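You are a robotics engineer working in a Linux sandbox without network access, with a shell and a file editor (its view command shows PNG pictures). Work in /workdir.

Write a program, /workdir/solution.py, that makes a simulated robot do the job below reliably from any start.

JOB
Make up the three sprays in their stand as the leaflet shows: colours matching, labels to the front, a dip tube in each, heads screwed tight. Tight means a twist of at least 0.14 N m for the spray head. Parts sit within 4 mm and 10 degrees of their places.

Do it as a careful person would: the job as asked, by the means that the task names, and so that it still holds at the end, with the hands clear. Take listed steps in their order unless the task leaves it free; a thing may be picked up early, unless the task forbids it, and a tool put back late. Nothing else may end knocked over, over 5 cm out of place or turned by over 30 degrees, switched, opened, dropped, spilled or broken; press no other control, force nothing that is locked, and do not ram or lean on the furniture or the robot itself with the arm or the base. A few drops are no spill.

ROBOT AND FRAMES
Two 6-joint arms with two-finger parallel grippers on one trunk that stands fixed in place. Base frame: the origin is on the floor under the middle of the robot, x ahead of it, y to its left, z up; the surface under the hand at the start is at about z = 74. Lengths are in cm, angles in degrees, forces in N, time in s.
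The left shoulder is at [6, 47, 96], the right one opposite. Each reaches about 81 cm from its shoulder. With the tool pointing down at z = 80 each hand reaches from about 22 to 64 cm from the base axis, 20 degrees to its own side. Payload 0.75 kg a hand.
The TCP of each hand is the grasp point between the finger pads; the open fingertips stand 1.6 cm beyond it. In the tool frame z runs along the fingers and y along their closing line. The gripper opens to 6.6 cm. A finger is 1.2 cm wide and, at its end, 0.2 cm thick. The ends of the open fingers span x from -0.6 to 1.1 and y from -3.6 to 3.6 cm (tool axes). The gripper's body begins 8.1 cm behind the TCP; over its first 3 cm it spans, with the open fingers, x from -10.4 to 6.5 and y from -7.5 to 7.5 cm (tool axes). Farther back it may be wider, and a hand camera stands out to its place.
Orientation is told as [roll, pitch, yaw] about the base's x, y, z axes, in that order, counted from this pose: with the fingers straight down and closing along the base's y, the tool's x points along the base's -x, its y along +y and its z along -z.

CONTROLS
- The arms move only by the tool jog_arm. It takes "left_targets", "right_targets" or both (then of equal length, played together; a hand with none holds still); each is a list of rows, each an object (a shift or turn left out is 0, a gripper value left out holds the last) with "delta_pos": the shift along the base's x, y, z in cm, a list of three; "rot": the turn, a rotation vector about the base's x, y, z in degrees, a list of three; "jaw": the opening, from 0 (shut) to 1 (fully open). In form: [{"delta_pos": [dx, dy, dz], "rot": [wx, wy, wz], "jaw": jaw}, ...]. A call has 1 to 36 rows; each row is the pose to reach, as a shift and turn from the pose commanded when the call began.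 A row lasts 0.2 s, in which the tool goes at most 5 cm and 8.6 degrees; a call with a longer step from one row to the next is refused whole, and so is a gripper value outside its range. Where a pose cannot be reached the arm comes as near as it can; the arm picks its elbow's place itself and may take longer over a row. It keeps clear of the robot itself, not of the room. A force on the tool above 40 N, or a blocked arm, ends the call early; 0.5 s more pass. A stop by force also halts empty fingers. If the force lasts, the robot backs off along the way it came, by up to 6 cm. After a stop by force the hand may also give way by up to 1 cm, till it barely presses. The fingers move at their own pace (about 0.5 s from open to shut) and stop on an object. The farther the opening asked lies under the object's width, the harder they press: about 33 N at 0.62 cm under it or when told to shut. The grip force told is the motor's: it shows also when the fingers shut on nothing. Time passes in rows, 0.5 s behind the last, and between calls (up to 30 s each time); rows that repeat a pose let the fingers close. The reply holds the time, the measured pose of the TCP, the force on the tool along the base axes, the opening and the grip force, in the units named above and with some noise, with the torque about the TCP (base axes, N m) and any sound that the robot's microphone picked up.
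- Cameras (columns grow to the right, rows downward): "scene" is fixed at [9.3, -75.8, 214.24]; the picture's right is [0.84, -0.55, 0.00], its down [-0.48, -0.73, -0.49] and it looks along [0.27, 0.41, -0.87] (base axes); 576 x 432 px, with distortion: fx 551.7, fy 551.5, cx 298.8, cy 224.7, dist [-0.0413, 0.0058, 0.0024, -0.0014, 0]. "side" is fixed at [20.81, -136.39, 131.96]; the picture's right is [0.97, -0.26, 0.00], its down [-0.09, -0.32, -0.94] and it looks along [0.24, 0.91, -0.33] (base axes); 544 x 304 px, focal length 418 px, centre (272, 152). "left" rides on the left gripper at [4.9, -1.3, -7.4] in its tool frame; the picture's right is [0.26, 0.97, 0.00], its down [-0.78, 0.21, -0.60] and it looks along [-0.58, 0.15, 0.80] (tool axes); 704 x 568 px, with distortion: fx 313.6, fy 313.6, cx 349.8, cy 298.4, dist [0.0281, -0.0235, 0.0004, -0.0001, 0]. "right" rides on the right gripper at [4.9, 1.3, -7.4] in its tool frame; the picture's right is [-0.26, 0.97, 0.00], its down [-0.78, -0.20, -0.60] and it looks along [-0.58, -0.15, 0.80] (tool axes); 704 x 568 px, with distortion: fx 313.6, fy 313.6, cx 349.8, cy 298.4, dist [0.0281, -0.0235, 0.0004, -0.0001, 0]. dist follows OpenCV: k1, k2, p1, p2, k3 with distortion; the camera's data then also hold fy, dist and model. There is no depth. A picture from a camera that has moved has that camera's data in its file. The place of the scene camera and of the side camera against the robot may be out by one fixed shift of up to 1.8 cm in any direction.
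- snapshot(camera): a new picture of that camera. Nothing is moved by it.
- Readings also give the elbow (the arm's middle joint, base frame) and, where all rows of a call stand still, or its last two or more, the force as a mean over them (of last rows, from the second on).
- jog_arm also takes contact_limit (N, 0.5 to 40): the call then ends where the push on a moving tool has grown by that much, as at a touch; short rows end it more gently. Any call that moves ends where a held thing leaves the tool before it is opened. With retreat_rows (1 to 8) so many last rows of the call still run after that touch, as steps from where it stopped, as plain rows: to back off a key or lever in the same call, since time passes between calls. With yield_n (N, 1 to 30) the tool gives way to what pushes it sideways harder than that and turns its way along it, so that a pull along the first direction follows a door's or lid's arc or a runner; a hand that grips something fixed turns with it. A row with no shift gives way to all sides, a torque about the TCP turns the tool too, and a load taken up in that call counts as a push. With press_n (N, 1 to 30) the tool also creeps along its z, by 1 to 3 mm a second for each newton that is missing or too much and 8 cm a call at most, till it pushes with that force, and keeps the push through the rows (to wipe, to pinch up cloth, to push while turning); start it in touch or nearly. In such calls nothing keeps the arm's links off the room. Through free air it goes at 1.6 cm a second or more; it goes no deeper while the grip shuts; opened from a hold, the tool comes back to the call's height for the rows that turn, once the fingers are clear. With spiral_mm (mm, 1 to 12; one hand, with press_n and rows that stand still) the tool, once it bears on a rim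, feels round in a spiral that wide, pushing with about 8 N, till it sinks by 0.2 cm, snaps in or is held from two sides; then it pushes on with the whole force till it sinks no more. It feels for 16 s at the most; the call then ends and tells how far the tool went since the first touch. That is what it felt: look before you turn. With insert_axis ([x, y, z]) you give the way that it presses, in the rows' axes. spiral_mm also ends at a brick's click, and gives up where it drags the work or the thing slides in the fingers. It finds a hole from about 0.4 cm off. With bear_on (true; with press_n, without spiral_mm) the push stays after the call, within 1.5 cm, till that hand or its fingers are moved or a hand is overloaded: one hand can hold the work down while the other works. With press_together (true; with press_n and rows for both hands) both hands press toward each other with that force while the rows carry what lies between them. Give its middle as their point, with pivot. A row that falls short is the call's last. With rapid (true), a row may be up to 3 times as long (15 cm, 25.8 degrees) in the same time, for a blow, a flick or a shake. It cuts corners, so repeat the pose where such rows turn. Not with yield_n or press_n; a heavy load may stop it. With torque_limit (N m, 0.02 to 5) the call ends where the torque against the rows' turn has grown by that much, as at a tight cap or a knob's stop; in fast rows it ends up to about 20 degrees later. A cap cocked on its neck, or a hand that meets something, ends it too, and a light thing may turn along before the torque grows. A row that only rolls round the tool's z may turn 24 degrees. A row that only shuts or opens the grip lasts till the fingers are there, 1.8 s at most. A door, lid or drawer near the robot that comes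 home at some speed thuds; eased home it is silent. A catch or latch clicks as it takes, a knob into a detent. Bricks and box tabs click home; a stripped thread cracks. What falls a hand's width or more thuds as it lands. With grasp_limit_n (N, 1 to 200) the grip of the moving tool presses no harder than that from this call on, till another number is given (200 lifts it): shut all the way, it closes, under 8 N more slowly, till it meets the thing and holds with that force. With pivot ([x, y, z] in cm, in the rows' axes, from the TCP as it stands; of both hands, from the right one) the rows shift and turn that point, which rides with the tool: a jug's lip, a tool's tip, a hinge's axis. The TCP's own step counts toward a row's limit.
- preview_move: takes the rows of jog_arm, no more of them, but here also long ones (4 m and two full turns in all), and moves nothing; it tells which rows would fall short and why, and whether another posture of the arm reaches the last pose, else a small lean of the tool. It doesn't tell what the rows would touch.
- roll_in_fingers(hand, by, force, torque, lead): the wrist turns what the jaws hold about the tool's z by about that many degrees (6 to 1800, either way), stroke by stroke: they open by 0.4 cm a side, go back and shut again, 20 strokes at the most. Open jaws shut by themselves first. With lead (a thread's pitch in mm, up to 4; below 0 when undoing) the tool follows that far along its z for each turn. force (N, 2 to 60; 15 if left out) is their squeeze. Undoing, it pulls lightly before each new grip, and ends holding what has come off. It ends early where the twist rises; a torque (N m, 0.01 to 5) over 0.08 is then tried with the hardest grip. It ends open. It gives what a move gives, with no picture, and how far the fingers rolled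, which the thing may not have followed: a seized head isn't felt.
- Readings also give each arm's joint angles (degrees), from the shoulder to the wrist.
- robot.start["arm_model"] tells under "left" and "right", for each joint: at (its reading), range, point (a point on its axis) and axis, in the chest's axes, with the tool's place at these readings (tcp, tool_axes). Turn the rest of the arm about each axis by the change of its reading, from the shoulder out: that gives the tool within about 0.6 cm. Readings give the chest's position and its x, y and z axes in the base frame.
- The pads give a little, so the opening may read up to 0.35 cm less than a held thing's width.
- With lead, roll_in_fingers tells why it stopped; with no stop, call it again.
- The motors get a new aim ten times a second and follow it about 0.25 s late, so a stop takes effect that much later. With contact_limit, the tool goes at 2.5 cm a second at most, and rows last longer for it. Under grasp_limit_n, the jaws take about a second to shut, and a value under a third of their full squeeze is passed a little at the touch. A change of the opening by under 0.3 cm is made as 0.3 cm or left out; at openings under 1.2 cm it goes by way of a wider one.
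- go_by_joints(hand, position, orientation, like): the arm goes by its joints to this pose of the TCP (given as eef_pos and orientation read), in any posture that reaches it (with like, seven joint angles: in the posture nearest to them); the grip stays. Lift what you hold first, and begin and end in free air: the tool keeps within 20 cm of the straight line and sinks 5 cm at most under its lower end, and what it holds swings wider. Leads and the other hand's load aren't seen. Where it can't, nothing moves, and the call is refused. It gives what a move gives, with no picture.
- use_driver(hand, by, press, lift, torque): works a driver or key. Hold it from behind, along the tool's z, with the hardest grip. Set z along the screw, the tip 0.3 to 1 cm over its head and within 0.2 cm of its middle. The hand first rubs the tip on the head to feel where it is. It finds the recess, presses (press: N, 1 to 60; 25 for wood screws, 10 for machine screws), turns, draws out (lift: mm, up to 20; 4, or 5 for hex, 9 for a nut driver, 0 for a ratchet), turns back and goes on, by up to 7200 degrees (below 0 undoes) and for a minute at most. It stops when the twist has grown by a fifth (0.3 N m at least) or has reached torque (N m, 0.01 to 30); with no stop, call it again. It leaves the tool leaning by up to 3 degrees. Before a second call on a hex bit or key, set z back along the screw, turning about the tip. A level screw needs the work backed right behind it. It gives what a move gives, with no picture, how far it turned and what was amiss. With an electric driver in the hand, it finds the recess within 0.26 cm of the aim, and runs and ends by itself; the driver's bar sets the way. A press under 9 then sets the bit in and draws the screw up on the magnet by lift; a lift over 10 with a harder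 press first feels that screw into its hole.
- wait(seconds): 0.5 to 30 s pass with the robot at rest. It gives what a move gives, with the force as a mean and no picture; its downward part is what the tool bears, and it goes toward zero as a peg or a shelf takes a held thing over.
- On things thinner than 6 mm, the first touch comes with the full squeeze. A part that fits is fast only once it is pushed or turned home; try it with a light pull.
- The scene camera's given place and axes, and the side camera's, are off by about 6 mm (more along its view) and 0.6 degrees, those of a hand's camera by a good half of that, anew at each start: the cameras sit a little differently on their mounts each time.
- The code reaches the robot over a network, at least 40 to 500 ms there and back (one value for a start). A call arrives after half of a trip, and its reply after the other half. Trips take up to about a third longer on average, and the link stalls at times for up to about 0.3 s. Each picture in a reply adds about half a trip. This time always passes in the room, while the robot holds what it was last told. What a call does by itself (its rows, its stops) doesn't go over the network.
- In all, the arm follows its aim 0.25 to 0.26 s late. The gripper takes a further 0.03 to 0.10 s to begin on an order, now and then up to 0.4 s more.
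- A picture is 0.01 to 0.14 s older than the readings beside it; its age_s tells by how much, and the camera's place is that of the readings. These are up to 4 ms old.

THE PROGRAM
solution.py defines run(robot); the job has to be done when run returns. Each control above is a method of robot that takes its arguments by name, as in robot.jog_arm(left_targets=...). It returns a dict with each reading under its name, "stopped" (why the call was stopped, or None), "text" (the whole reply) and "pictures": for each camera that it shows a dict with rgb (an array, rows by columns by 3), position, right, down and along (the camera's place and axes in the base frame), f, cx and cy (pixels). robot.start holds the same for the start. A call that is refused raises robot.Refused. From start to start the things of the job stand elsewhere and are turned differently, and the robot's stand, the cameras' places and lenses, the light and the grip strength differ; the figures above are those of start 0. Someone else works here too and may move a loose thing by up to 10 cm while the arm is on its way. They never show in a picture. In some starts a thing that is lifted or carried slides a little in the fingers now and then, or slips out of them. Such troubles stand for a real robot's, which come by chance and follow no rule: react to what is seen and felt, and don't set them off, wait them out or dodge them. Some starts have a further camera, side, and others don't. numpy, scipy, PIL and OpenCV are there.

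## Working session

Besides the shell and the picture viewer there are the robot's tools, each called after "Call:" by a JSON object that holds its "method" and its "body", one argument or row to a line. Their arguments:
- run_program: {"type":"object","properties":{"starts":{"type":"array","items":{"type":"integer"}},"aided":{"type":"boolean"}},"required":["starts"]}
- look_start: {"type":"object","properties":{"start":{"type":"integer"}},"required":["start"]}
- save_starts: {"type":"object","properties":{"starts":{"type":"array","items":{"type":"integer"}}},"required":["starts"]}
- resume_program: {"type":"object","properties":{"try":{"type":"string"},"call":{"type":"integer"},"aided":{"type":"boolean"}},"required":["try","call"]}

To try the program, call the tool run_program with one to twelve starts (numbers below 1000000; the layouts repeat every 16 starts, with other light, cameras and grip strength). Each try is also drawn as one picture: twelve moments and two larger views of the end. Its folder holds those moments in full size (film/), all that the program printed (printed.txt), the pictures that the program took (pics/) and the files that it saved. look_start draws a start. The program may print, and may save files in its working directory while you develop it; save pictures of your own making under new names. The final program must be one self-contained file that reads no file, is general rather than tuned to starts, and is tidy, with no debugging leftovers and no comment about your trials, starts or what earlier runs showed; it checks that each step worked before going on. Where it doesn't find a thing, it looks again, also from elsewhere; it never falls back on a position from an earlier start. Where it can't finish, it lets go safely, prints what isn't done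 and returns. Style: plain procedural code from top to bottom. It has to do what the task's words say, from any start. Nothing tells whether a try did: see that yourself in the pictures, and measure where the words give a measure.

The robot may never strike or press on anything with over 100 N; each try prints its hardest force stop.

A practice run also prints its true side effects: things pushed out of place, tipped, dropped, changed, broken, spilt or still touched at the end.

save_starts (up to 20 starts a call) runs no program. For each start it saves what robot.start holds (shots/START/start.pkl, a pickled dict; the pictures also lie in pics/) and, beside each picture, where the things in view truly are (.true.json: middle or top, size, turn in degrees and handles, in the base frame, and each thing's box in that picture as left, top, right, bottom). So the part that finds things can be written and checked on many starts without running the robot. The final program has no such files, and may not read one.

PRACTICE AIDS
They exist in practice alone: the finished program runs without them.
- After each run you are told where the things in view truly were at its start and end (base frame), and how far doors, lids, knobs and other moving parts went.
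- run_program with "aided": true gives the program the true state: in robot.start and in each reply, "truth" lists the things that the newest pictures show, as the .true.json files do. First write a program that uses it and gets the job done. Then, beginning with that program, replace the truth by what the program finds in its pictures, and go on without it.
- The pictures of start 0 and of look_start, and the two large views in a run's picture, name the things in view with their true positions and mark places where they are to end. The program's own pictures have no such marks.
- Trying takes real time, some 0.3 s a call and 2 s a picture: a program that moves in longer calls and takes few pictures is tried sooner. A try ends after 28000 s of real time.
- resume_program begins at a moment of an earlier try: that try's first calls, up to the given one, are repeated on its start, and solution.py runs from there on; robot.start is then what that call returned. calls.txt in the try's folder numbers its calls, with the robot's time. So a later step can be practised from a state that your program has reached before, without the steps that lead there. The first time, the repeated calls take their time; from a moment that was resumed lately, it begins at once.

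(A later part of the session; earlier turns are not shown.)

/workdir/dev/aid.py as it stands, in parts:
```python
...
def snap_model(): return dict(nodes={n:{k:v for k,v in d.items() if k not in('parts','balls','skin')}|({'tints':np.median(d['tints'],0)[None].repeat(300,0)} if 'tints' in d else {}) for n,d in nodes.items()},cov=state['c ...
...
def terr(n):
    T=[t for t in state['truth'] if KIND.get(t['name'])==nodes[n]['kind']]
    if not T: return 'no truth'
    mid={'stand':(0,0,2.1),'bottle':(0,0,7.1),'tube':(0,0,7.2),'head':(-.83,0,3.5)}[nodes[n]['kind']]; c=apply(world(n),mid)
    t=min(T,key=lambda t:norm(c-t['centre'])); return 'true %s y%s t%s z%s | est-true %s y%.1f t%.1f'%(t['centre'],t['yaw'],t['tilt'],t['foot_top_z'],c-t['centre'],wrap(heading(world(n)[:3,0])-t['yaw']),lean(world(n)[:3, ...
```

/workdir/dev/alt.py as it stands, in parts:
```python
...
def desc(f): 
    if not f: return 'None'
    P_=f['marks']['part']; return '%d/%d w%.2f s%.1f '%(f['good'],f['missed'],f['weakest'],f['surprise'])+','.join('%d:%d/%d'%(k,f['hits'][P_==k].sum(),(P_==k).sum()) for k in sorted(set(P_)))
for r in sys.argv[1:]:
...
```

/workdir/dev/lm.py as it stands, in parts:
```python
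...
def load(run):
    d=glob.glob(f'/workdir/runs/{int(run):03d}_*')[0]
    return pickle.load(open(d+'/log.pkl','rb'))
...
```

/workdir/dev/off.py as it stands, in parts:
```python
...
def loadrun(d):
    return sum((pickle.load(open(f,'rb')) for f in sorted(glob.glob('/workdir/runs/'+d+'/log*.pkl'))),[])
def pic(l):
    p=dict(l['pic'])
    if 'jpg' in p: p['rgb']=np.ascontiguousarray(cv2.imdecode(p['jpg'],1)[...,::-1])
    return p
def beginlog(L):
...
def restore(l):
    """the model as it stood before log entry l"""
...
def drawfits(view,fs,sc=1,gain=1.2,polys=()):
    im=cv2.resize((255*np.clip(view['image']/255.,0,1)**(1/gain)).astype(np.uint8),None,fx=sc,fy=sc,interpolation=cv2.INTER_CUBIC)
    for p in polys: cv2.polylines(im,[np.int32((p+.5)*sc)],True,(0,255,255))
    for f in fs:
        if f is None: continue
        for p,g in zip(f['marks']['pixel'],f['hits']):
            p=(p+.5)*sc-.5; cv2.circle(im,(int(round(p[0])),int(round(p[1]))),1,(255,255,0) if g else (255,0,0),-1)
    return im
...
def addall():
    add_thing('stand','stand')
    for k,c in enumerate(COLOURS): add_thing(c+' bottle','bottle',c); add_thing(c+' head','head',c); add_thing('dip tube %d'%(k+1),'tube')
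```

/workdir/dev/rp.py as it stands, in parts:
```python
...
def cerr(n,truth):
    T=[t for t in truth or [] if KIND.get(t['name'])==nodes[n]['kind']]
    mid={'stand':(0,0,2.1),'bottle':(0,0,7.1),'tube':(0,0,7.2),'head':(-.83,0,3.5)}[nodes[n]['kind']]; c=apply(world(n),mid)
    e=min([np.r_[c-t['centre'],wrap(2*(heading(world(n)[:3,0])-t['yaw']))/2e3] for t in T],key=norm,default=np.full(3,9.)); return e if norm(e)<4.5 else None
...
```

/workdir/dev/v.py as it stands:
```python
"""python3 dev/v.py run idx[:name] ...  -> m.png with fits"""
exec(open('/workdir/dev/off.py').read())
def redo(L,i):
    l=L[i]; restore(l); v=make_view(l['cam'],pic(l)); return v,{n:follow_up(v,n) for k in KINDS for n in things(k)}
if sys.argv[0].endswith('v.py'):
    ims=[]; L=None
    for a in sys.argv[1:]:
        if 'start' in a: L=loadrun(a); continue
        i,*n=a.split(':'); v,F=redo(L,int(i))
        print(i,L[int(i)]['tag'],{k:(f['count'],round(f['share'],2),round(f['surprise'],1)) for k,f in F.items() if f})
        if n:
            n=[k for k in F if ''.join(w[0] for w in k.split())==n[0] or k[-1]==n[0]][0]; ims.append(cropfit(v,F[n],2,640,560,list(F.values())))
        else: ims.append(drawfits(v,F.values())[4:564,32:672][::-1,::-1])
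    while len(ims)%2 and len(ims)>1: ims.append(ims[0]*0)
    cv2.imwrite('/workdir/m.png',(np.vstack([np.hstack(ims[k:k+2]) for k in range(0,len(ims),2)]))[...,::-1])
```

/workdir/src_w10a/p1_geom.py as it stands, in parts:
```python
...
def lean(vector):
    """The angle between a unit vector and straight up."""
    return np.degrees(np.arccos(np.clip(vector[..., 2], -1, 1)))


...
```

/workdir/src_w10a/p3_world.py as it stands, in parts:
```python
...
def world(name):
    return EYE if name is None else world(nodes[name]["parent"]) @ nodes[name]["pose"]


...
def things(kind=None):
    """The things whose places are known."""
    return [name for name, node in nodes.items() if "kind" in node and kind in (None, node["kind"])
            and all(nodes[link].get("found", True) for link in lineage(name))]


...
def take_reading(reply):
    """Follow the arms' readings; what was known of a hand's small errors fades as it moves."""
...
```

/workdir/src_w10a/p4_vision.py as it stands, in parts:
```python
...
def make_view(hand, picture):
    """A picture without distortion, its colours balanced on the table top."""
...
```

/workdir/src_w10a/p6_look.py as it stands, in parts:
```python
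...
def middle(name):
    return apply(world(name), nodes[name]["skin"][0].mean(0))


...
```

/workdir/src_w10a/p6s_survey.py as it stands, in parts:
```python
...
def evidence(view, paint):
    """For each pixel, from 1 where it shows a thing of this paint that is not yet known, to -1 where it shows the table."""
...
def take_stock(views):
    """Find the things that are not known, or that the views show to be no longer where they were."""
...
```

View /workdir/m.png

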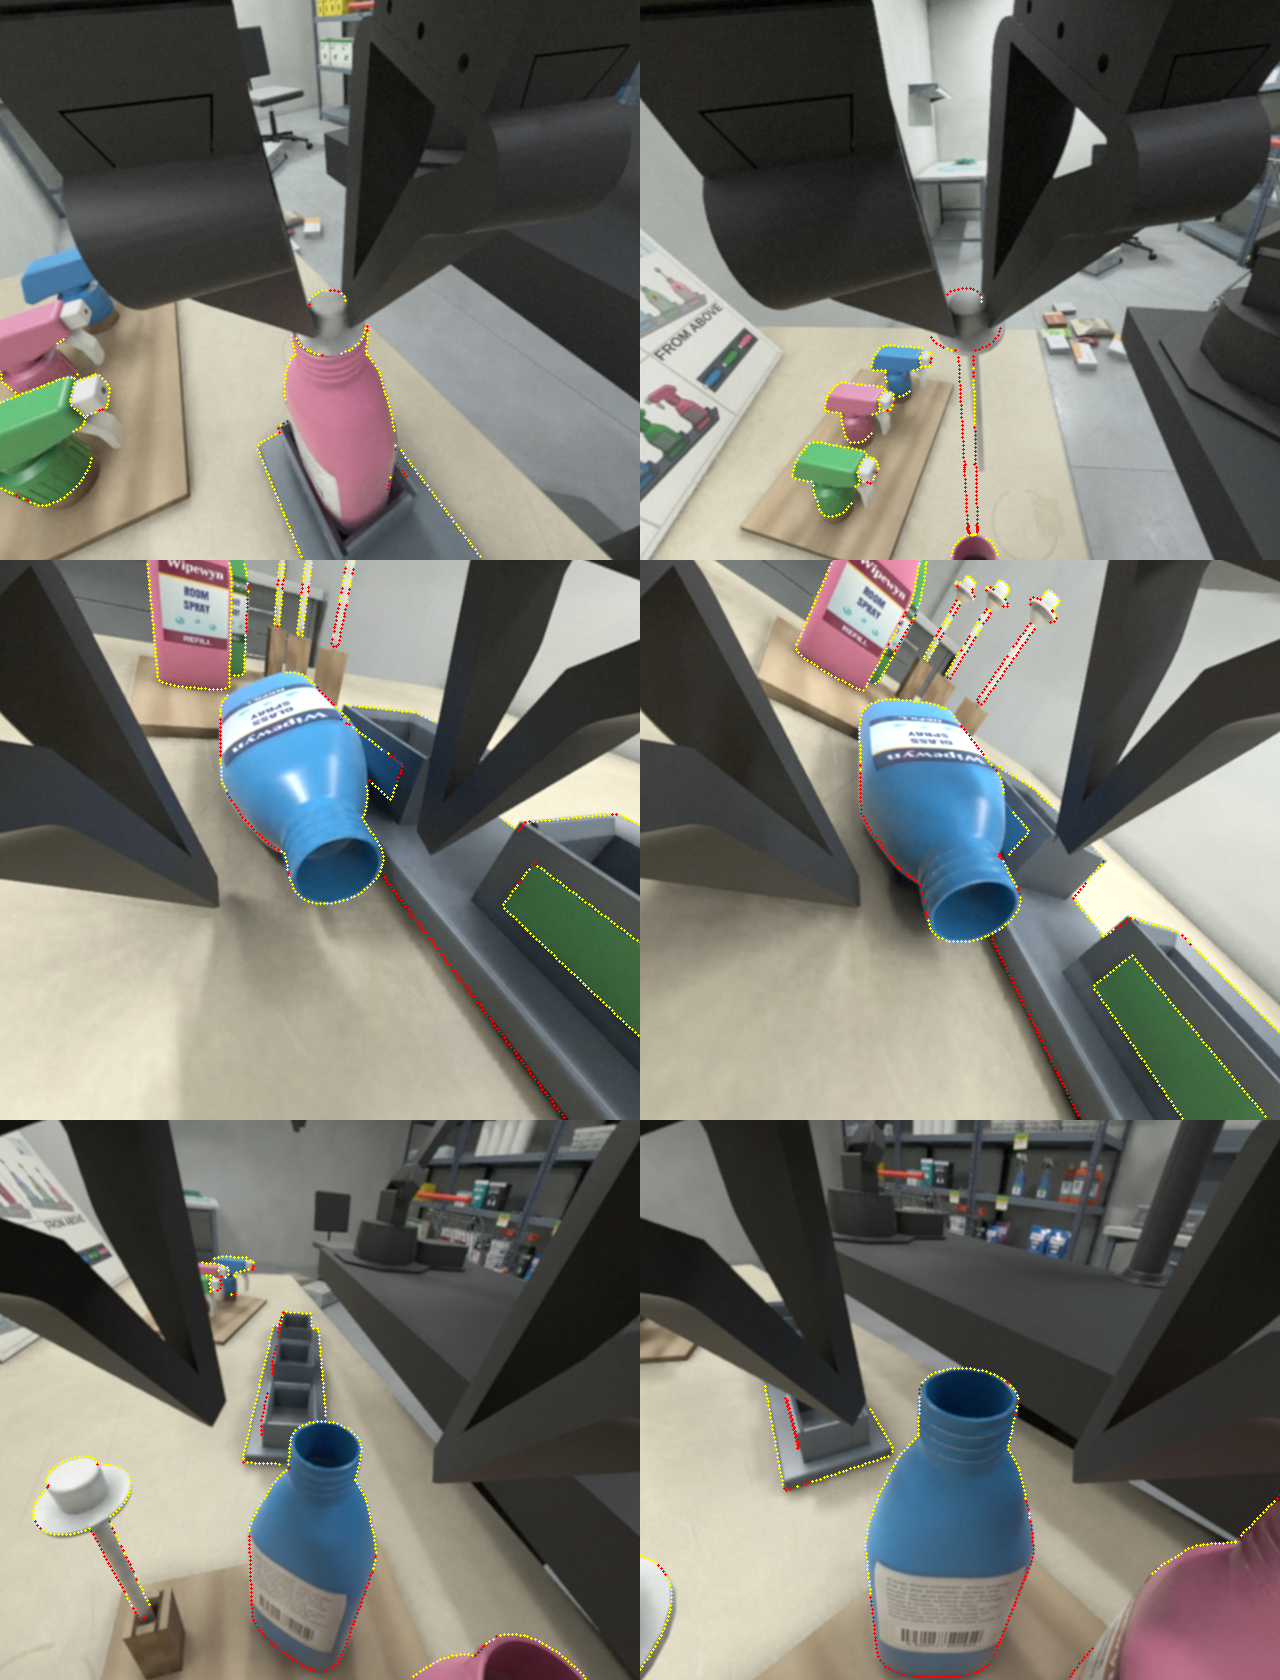

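```bash
cd /workdir && pkill -f alt.py; cat dev/sv.py dev/rs.py dev/rp.sh; export OMP_NUM_THREADS=1; python3 dev/rs.py 023_start114 0 8 'dip tube 3' | tail -30;  python3 dev/v.py 023_start114 0 1 2 3 023_start119 1 3 >/dev/null
```

```text
"""first surveys of logged runs against the truth"""
exec(open('/workdir/dev/off.py').read())
sys.argv[0]='x'; exec(open('/workdir/dev/rp.py').read().split('\n',2)[2])
for a in sys.argv[1:]:
    L=loadrun(a); L=[l for l in L if l['cam'] in HANDS]; beginlog(L); V=[]; T=[]
    for l in L[:8]:
        take_reading(l['read']); v=make_view(l['cam'],pic(l)); V.append(v); T+=l['truth'] or []
        if nodes[l['cam']].get('sightings',0)<3: r=track(v,l['cam']); nodes[l['cam']]['sightings']=nodes[l['cam']].get('sightings',0)+1
    addall(); t0=time.time(); take_stock(V); state['truth']=T
    E={n:cerr(n,T) for n in things()}
    print(a,len(things()),'%.0fs'%(time.time()-t0),' '.join('%s%s%s'%(n.split()[-1][0],'??' if e is None else '%.1f'%norm(e),'' if 'tube' in n or is_lying(n) else '/%.0f'%float(terr(n).split()[-2][1:])) for n,e in E.items()))
"""python3 dev/rs.py run first last name : redo a later survey"""
exec(open('/workdir/dev/off.py').read())
if os.environ.get('X'): exec(os.environ['X'])
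N=sys.argv[4]
def support(name,views,reach=36):
    o=[]
    for view in views:
        take_reading(view["reading"]); r=track(view,name,reach); o.append(r and r['good']*(r['surprise']<6)-r['missed'])
    if name==N and len(views)>1 and not nodes[name]['parent']: print(name,middle(name),'%.0f'%lean(world(name)[:3,2]),[x and float(x) for x in o])
    return sum(x or 0 for x in o)
L=loadrun(sys.argv[1]); a,b=int(sys.argv[2]),int(sys.argv[3]); restore(L[a]); V=[]; T=[]
for l in L[a:b+1]:
    assert l['tag'].startswith('survey'),l['tag']
    take_reading(l['read']); V.append(make_view(l['cam'],pic(l))); T+=l['truth'] or []
take_stock(V); state['truth']=T; print(things(),N in things() and terr(N))
ims=[]
for v in V:
    take_reading(v['reading']); ims.append(cv2.resize(drawfits(v,[track(v,N)] if N in things() else [])[::-1,::-1],None,fx=.75,fy=.75,interpolation=cv2.INTER_AREA))
while len(ims)%3: ims.append(ims[0]*0)
cv2.imwrite('/workdir/m.png',np.vstack([np.hstack(ims[k:k+3]) for k in range(0,len(ims),3)])[...,::-1])
#!/bin/bash
cd /workdir; export OMP_NUM_THREADS=1 OPENBLAS_NUM_THREADS=1
R=($(cd runs; ls -d ${2:-021}_start*)); H=$((${#R[@]}/2))
python3 dev/rp.py /tmp/$1_a.pkl ${R[@]:0:$H} & python3 dev/rp.py /tmp/$1_b.pkl ${R[@]:$H}; wait
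python3 - <<F
import pickle,numpy as np
np.set_printoptions(precision=2,suppress=True)
R=pickle.load(open('/tmp/$1_a.pkl','rb'))+pickle.load(open('/tmp/$1_b.pkl','rb'))
for h in('bottle','body','tube','head'):
    S=[r for r in R if r[4]==h and np.isfinite(r[5][0])]; e=np.array([np.hypot(*r[5][:2]) for r in S]); z=np.array([r[5][2] for r in S])
    if S: print(h,len(S),'xy',np.percentile(e,[50,90,100]),'z',np.percentile(z,[0,10,50,90,100]),'yaw',np.percentile([abs(r[5][3])*1e3 for r in S],[50,90,97,100]),' '.join('%s:%d-%d(%.2f)'%(S[k][0][9:],S[k][1],S[k][2],e[k]) for k in np.argsort(-e)[:6]))
F
dip tube 3 [19.14 11.39 75.05] 86 [2.0, -3.5, None, None, 3.0, None, None, None]
dip tube 3 [ 62.65 -28.57  78.55] 68 [None, -3.5, None, 5.5, -5.5, -24.5, -25.5, -25.5]
dip tube 3 [19.4  14.28 80.05] 76 [None, -15.5, None, None, 8.5, None, None, None]
dip tube 3 [ 56.6  -35.23  75.07] 86 [-13.5, -14.5, -2.0, -4.5, None, -2.0, None, -2.5]
dip tube 3 [ 62.85 -28.34  78.31] 70 [5.0, None, -6.5, None, -16.0, -24.0, -27.0, -25.0]
dip tube 3 [ 53.03 -38.16  78.82] 69 [-1.0, 3.5, -9.5, -7.0, None, -2.5, None, -6.0]
dip tube 3 [ 52.83 -37.92  78.64] 72 [-14.0, -13.5, 1.0, -6.5, None, -6.5, None, -3.0]
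['stand', 'blue bottle', 'blue head', 'dip tube 1', 'green bottle', 'green head', 'dip tube 2', 'pink bottle', 'pink head'] False
```

View /workdir/m.png

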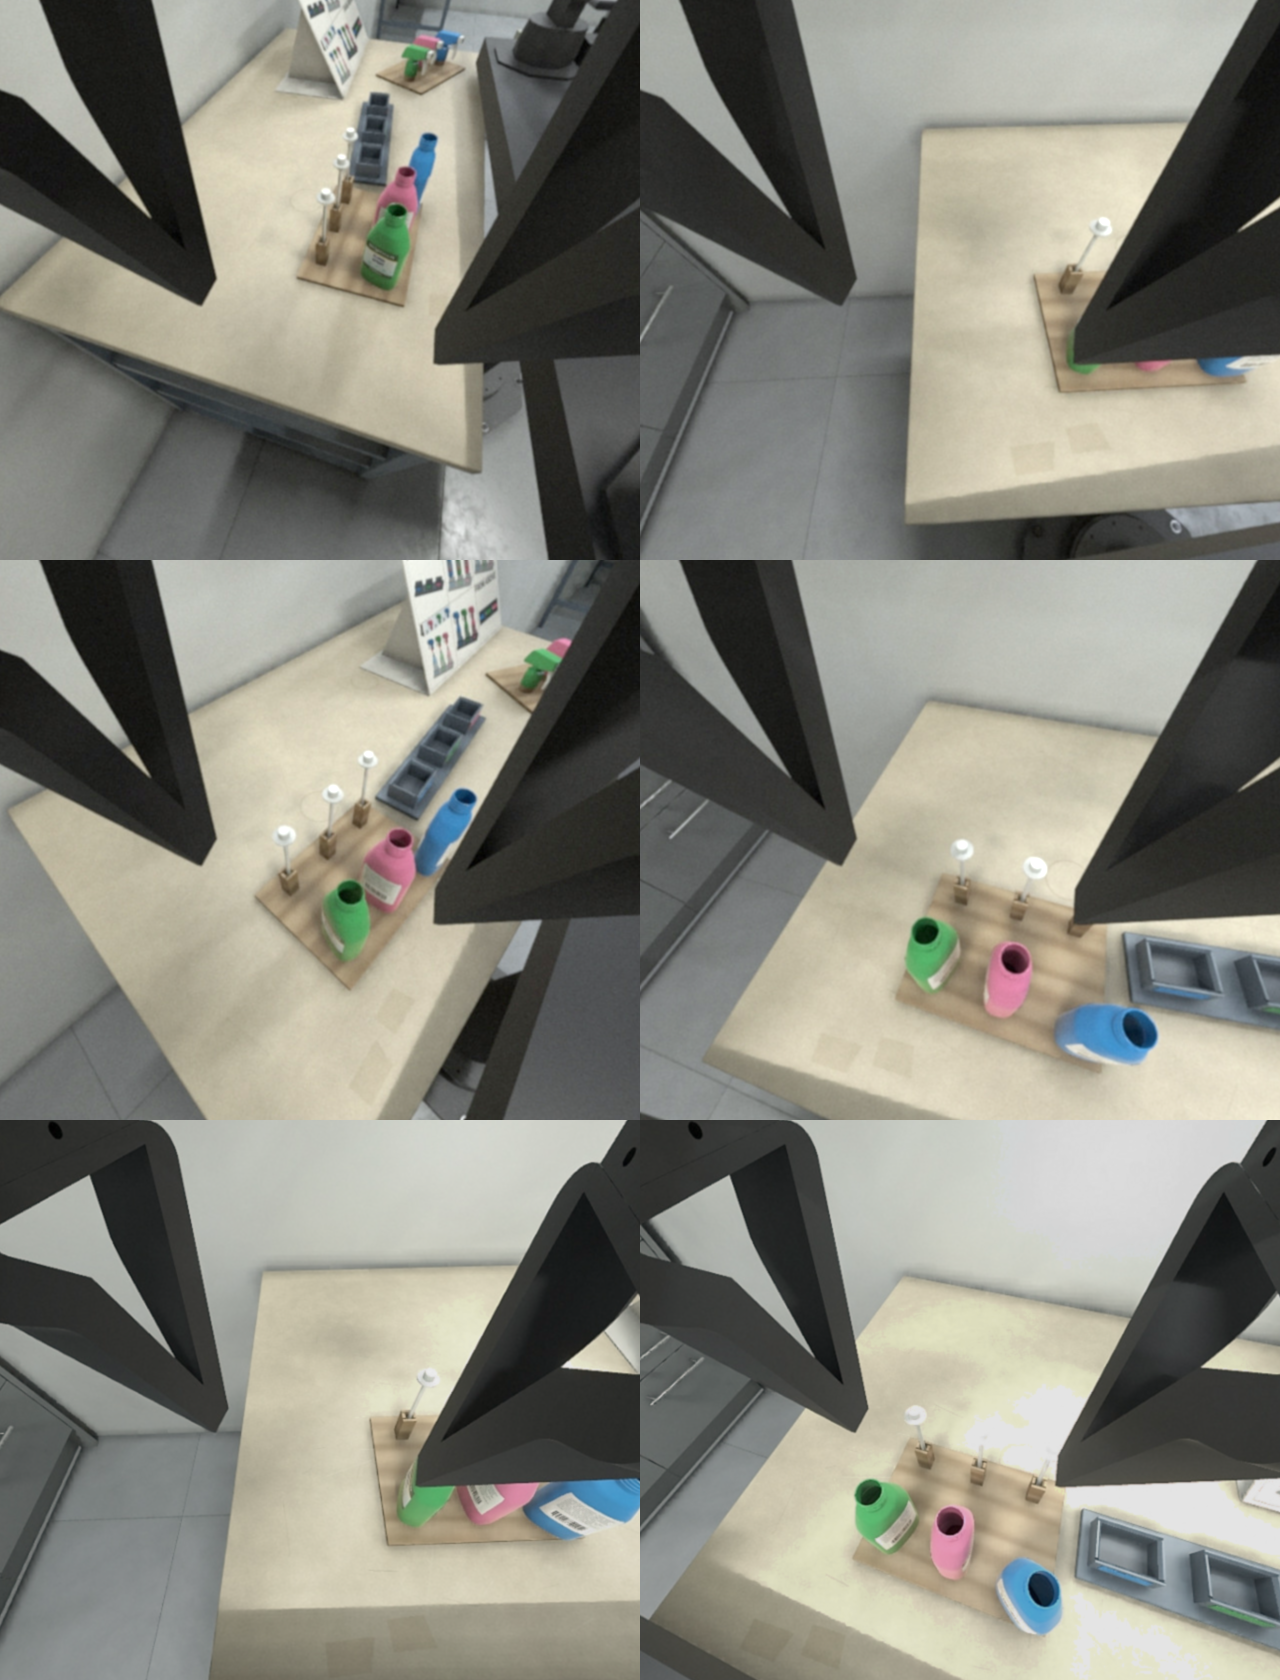

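```bash
cd /workdir && cat > dev/rs.py <<'E'
"""python3 dev/rs.py run first last name : redo a survey"""
exec(open('/workdir/dev/off.py').read())
if os.environ.get('X'): exec(os.environ['X'])
N=sys.argv[4]; _t=track; _s=support; O=[]
def track(v,n,reach=36):
    r=_t(v,n,reach); O.append(r and '%d/%d w%.2f'%(r['good'],r['missed'],r['weakest'])); return r
def support(name,views,reach=36):
    O.clear(); b=_s(name,views,reach)
    if name==N and not nodes[name]['parent'] and (len(views)>1 or lean(world(name)[:3,2])<10): print(len(views),middle(name),'%.0f'%lean(world(name)[:3,2]),'%.0f'%b,O)
    return b
L=loadrun(sys.argv[1]); a,b=int(sys.argv[2]),int(sys.argv[3]); restore(L[a+7 if a==0 else a]); V=[]; T=[]
for l in L[a:b+1]:
    assert l['tag'].startswith('survey'),l['tag']
    take_reading(l['read']); V.append(make_view(l['cam'],pic(l))); T+=l['truth'] or []
take_stock(V); state['truth']=T; print(things(),N in things() and terr(N)); print([(n,middle(n)) for n in things('tube')])
ims=[]
for v in V:
    take_reading(v['reading']); im=drawfits(v,[track(v,N)] if N in things() else [])
    if os.environ.get('E'): im=np.uint8(128+127*evidence(v,nodes[N]['paint']))[...,None].repeat(3,2)
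    ims.append(cv2.resize(im[::-1,::-1],None,fx=.75,fy=.75,interpolation=cv2.INTER_AREA))
while len(ims)%3: ims.append(ims[0]*0)
cv2.imwrite('/workdir/m.png',np.vstack([np.hstack(ims[k:k+3]) for k in range(0,len(ims),3)])[...,::-1])
E
export OMP_NUM_THREADS=1; E=1 python3 dev/rs.py 023_start114 0 7 'dip tube 3' | tail -30; cp m.png m2.png;  python3 dev/rs.py 023_start119 0 7 'dip tube 2' | tail -30
```

```text
1 [ 52.65 -33.5   84.08] 0 -8 ['6/10 w0.26']
1 [19.92 16.95 84.08] 0 -28 ['11/28 w0.04']
1 [22.52 15.57 84.08] 0 -14 ['10/18 w0.26']
1 [45.27 40.55 84.08] 0 0 [None]
1 [ 50.3  -55.66  84.08] 0 -18 ['10/18 w0.13']
1 [ 54.57 -39.32  84.08] 0 -9 ['11/12 w0.24']
1 [ 44.45 -33.79  84.08] 0 -16 ['5/16 w0.15']
1 [ 55.16 -39.76  84.08] 0 -3 ['10/9 w0.35']
['stand', 'blue bottle', 'blue head', 'dip tube 1', 'green bottle', 'green head', 'dip tube 2', 'pink bottle', 'pink head'] False
[('dip tube 1', array([44.61, 11.01, 84.08])), ('dip tube 2', array([45.17, 18.48, 84.08]))]
1 [49.18 12.9  84.08] 0 -12 ['6/12 w0.07']
1 [41.82 47.59 84.08] 0 0 [None]
1 [43.53 26.84 84.08] 0 -4 ['9/9 w0.31']
1 [31.54  0.41 84.08] 0 -12 ['14/17 w0.26']
1 [ 42.42 -43.14  84.08] 0 -13 ['9/14 w0.18']
1 [ 28.13 -31.    84.08] 0 -15 ['9/15 w0.17']
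1 [26.35 -9.98 84.08] 0 -16 ['7/16 w0.05']
1 [ 41.66 -26.75  84.08] 0 -16 ['9/15 w0.06']
['stand', 'blue bottle', 'blue head', 'dip tube 1', 'green bottle', 'green head', 'pink bottle', 'pink head'] False
[('dip tube 1', array([43.12, 24.56, 84.07]))]
```

View /workdir/m2.png

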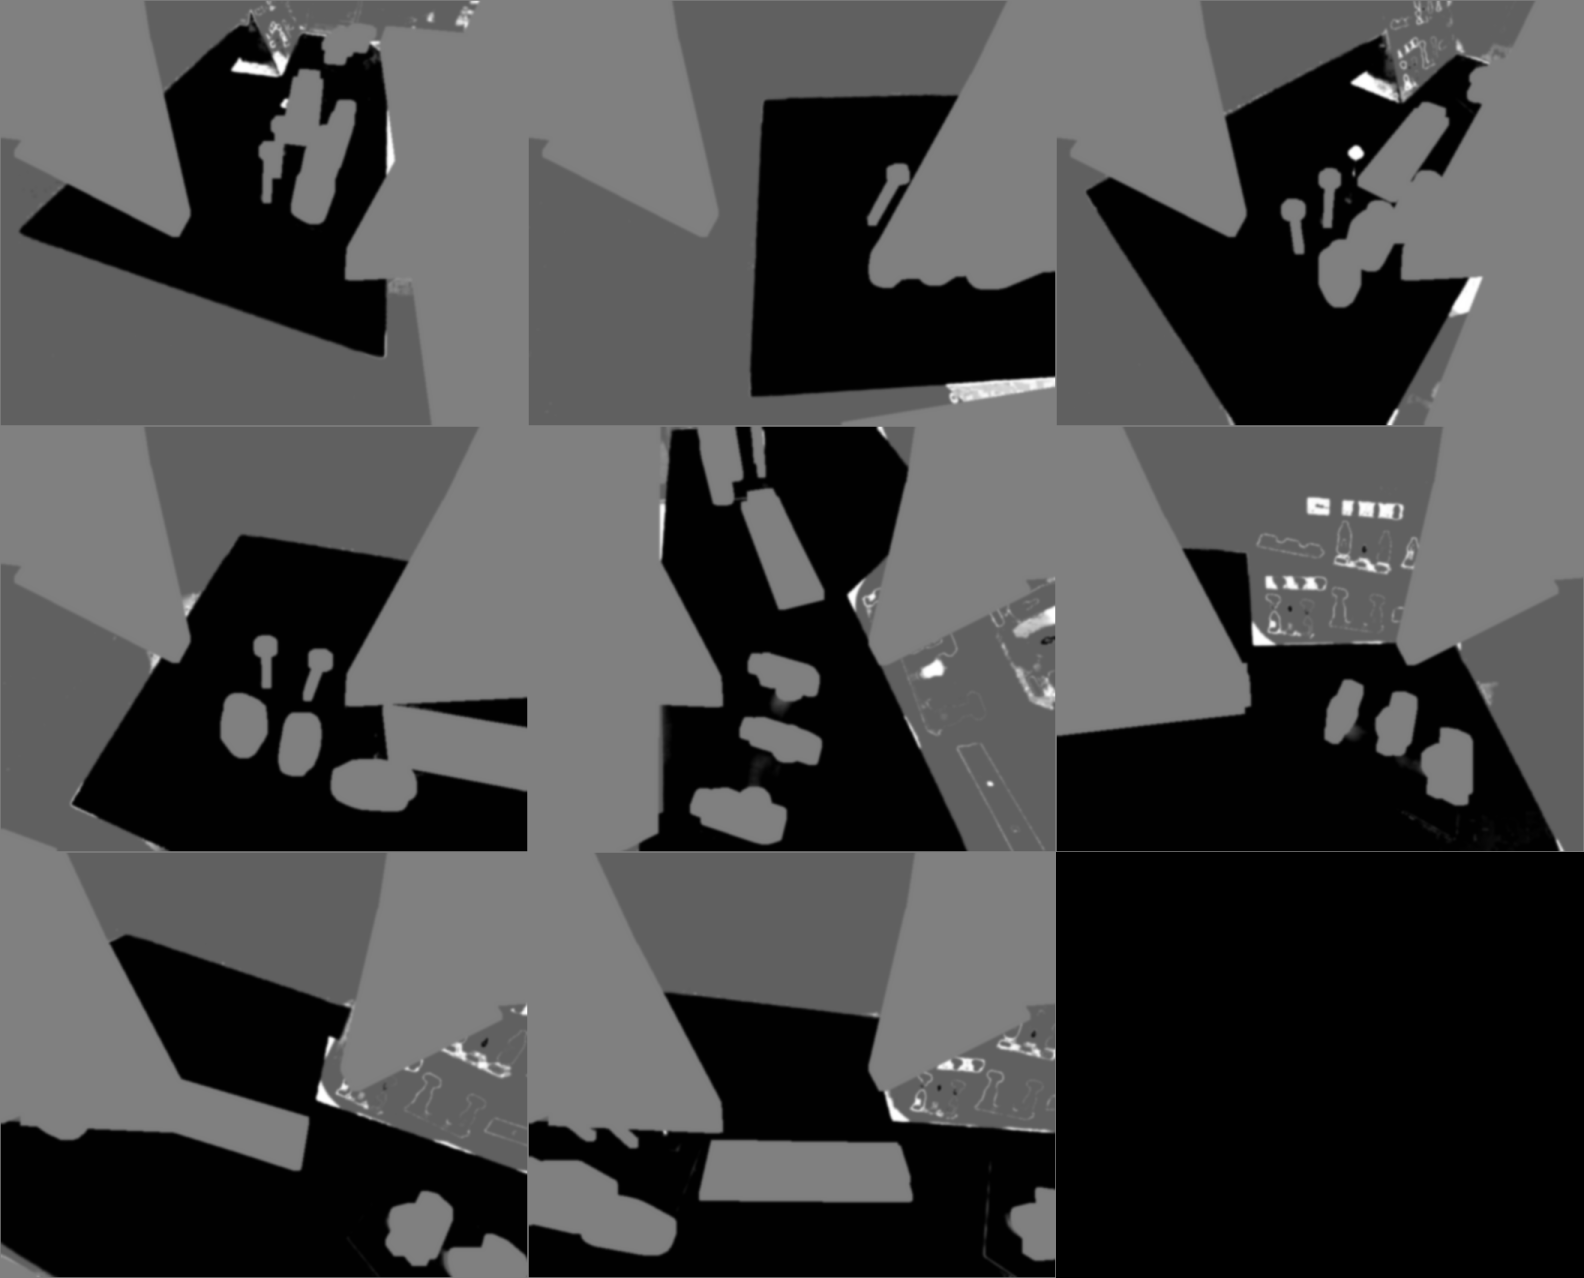

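View /workdir/m.png

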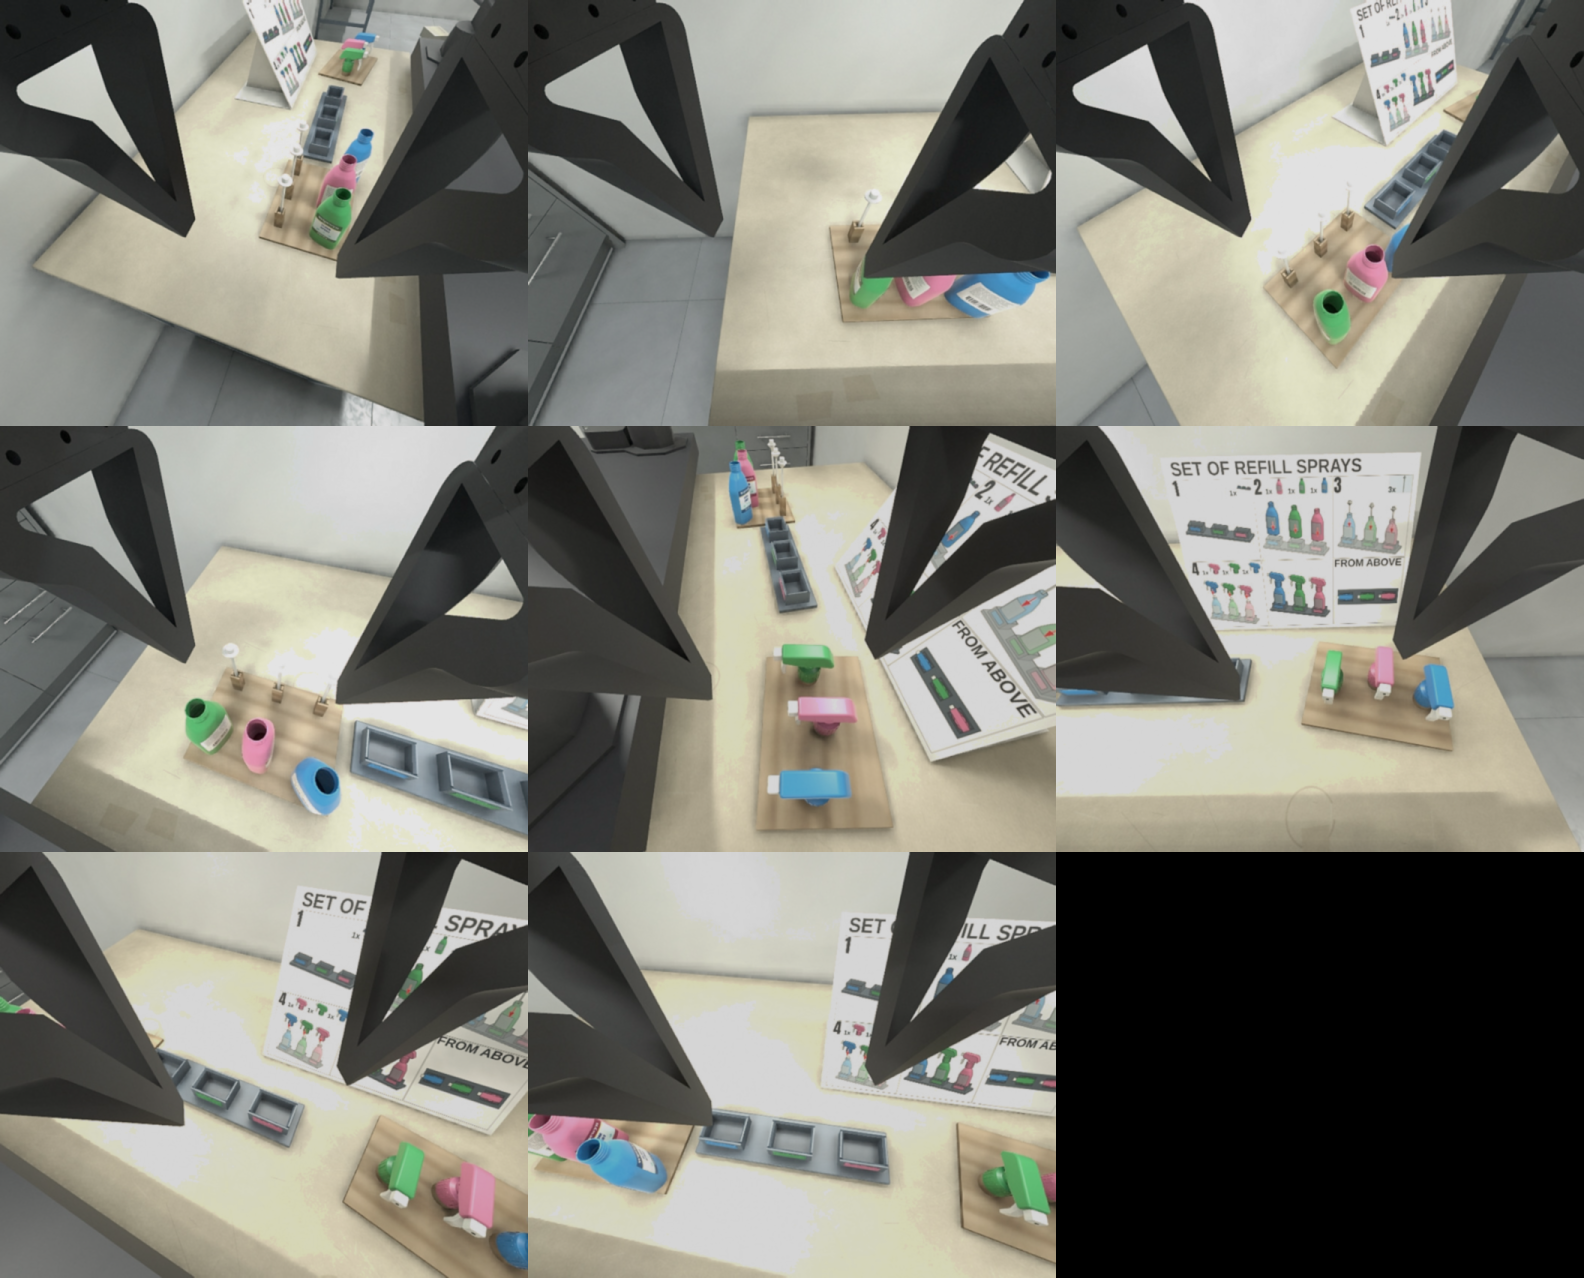

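```bash
cd /workdir && cat > dev/tb0.py <<'E'
"""cache: first surveys with all but the tubes found"""
exec(open('/workdir/dev/off.py').read())
os.makedirs('/workdir/dev/tb',exist_ok=True); _f=find
def find(n,V):
    if 'tube' not in n: _f(n,V)
for a in sys.argv[1:]:
    L=loadrun(a); L=[l for l in L if l['cam'] in HANDS]
    for o in (0,8,16):
        if not all(l['tag'].startswith('survey') for l in L[:o+8]): break
        nodes.clear(); beginlog(L); V=[]; T=[]
        for l in L[o:o+8]:
            take_reading(l['read']); v=make_view(l['cam'],pic(l)); V.append(v); T+=l['truth'] or []
            if nodes[l['cam']].get('sightings',0)<3: r=track(v,l['cam']); nodes[l['cam']]['sightings']=nodes[l['cam']].get('sightings',0)+1
        addall(); take_stock(V); print(a,o,len(things()),flush=True)
        pickle.dump(dict(model=snap_model(),truth=T,L=[{k:l[k] for k in('cam','pic','read')} for l in L[o:o+8]]),open('/workdir/dev/tb/%s_%d.pkl'%(a,o),'wb'))
E
export OMP_NUM_THREADS=1 OPENBLAS_NUM_THREADS=1; (python3 dev/tb0.py $(ls runs | grep '^02[13]') > /tmp/a1.txt 2>&1 &); timeout 570 python3 dev/tb0.py $(ls runs | grep '^022\|^017') > /tmp/a2.txt 2>&1; cat /tmp/a[12].txt | awk '$3!=7'; ls dev/tb | wc -l; grep -n "def shape_skin" -A16 src/p2_shapes.py; cat dev/rp.py
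```

```text
Traceback (most recent call last):
  File "/workdir/dev/tb0.py", line 10, in <module>
    nodes.clear(); beginlog(L); V=[]; T=[]
                   ~~~~~~~~^^^
  File "<string>", line 17, in beginlog
IndexError: list index out of range
2
122:def shape_skin(parts, paint, count=150):
123-    """Points spread over the parts of one paint, and normals as long as the area that each stands for."""
124-    hulls = [ConvexHull(piece["points"]) for piece in parts if piece["paint"] == paint]
125-    corners = np.vstack([hull.points[hull.simplices] for hull in hulls])
126-    normals = np.vstack([hull.equations[:, :3] for hull in hulls])
127-    areas = np.cumsum(norm(np.cross(corners[:, 1] - corners[:, 0], corners[:, 2] - corners[:, 0]), axis=1) / 2)
128-    chosen = np.searchsorted(areas, (np.arange(count) + 0.5) / count * areas[-1])
129-    shares = np.random.default_rng(0).dirichlet((1, 1, 1), count)
130-    return (corners[chosen] * shares[:, :, None]).sum(1), normals[chosen] * areas[-1] / count
131-
132-
"""replay of the aiming at seats: python3 dev/rp.py out run..."""
exec(open('/workdir/dev/off.py').read())
if os.environ.get('X'): exec(os.environ['X'])
def cerr(n,truth):
    T=[t for t in truth or [] if KIND.get(t['name'])==nodes[n]['kind']]
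    mid={'stand':(0,0,2.1),'bottle':(0,0,7.1),'tube':(0,0,7.2),'head':(-.83,0,3.5)}[nodes[n]['kind']]; c=apply(world(n),mid)
    e=min([np.r_[c-t['centre'],wrap(2*(heading(world(n)[:3,0])-t['yaw']))/2e3] for t in T],key=norm,default=np.full(3,9.)); return e if norm(e)<4.5 else None
def sequences(L):
    for i,l in enumerate(L):
        if l['tag'].startswith('pick'):
            j=i+1
            if not L[j]['tag'].startswith('lower'): continue
            while L[j+1]['tag'].startswith('aim<lower'):
                a,b=L[j]['read'],L[j+1]['read']; h=l['cam']
                if j>i+4 and b[h+'_eef_pos'][2]>a[h+'_eef_pos'][2]+0.5: break
                j+=1
            if j>i+1: yield i,j
def replay(L,i,j,verbose=False):
    restore(L[i]); h=L[i]['cam']; n=held(h); first=True; e=ep=None
    for k in range(i,j+1):
        l=L[k]; take_reading(l['read'])
        if l['tag'].startswith('aim') and L[k-1]['cam']==h:
            if first: loosen(n,4,0.25); first=False
            add_doubt(n,(0.3,0.3,0.3,0.04,0.04,0.04))
        v=make_view(l['cam'],pic(l))
        par=min([m for m in things() if m!=n and nodes[m]['kind']==('stand' if nodes[n]['kind']=='bottle' else 'bottle')],key=lambda m:abs(flat(middle(m)-middle(n))))
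        F={m:follow_up(v,m) for kind in KINDS for m in things(kind) if m in(n,par,'stand')}
        a,b=cerr(n,l['truth']),cerr(par,l['truth'])
        e=a if a is not None else e; ep=b if b is not None else ep
        if verbose: print(k,l['cam'],{m:(f['count'],round(float(f['share']),2),round(f['surprise'],1),round(float(f.get('weakest',1)),2)) for m,f in F.items() if f},a,b)
        if verbose is not True and verbose: verbose(k,v,F)
    return n,nodes[n]['hold'],(e-ep if e is not None and ep is not None else np.full(4,np.nan)),abs(flat(middle(par)-middle(n)))
if sys.argv[0].endswith('rp.py'):
    R=[]
    for r in sys.argv[2:]:
        L=loadrun(r)
        for i,j in sequences(L): R.append((r,i,j,*replay(L,i,j),len({l['cam'] for l in L[i:j+1]})))
    pickle.dump(R,open(sys.argv[1],'wb'))
```

```bash
cd /workdir && export OMP_NUM_THREADS=1 OPENBLAS_NUM_THREADS=1; timeout 570 python3 dev/tb0.py $(ls runs | grep '^022') > /tmp/a2.txt 2>&1; while pgrep -f tb0.py >/dev/null; do sleep 5; done; cat /tmp/a[12].txt | awk '$3!=7'; ls dev/tb | wc -l
cat > dev/tb.py <<'E'
"""tube finding on cached surveys: python3 dev/tb.py k n [pattern]"""
exec(open('/workdir/dev/off.py').read())
A=sys.argv[:]; sys.argv[0]='x'; exec(open('/workdir/dev/rp.py').read().split('\n',2)[2])
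for f in sorted(glob.glob('/workdir/dev/tb/*%s*.pkl'%(A[3] if len(A)>3 else '')))[int(A[1])::int(A[2])]:
    D=pickle.load(open(f,'rb')); restore(D); V=[]
    for l in D['L']: take_reading(l['read']); V.append(make_view(l['cam'],pic(l)))
    t0=time.time()
    for k in '123': find('dip tube '+k,V)
    b=[e for e in (cerr(n,D['truth']) for n in things('bottle')) if e is not None]; b=np.mean(b,0)[:3]
    E=[cerr(n,D['truth']) for n in things('tube')]; E=[9 if e is None else norm(e[:3]-b) for e in E]
    print(os.path.basename(f),len(E),'%.0fs'%(time.time()-t0),np.array(E),'BAD' if len(E)<3 or max(E)>1 else '',flush=True)
E
```

```text
023_start119 8 6
44
```

```bash
cd /workdir && export OMP_NUM_THREADS=1 OPENBLAS_NUM_THREADS=1; cat > dev/tb.sh <<'E'
#!/bin/bash
cd /workdir; export OMP_NUM_THREADS=1 OPENBLAS_NUM_THREADS=1
python3 dev/tb.py 0 2 $1 > /tmp/t0.txt 2>&1 & python3 dev/tb.py 1 2 $1 > /tmp/t1.txt 2>&1; wait; cat /tmp/t[01].txt | grep -v '] $'; cat /tmp/t[01].txt | awk '{s+=$3} END{print NR, s/NR}'
E
chmod +x dev/tb.sh; time dev/tb.sh
```

```text
023_start114_0.pkl 2 3s [0.11 0.15] BAD
023_start114_8.pkl 2 4s [0.09 0.16] BAD
023_start119_0.pkl 1 4s [0.07] BAD
023_start119_8.pkl 0 4s [] BAD
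44 4.22727
real	1m42.716s
user	3m19.753s
sys	0m0.801s
```

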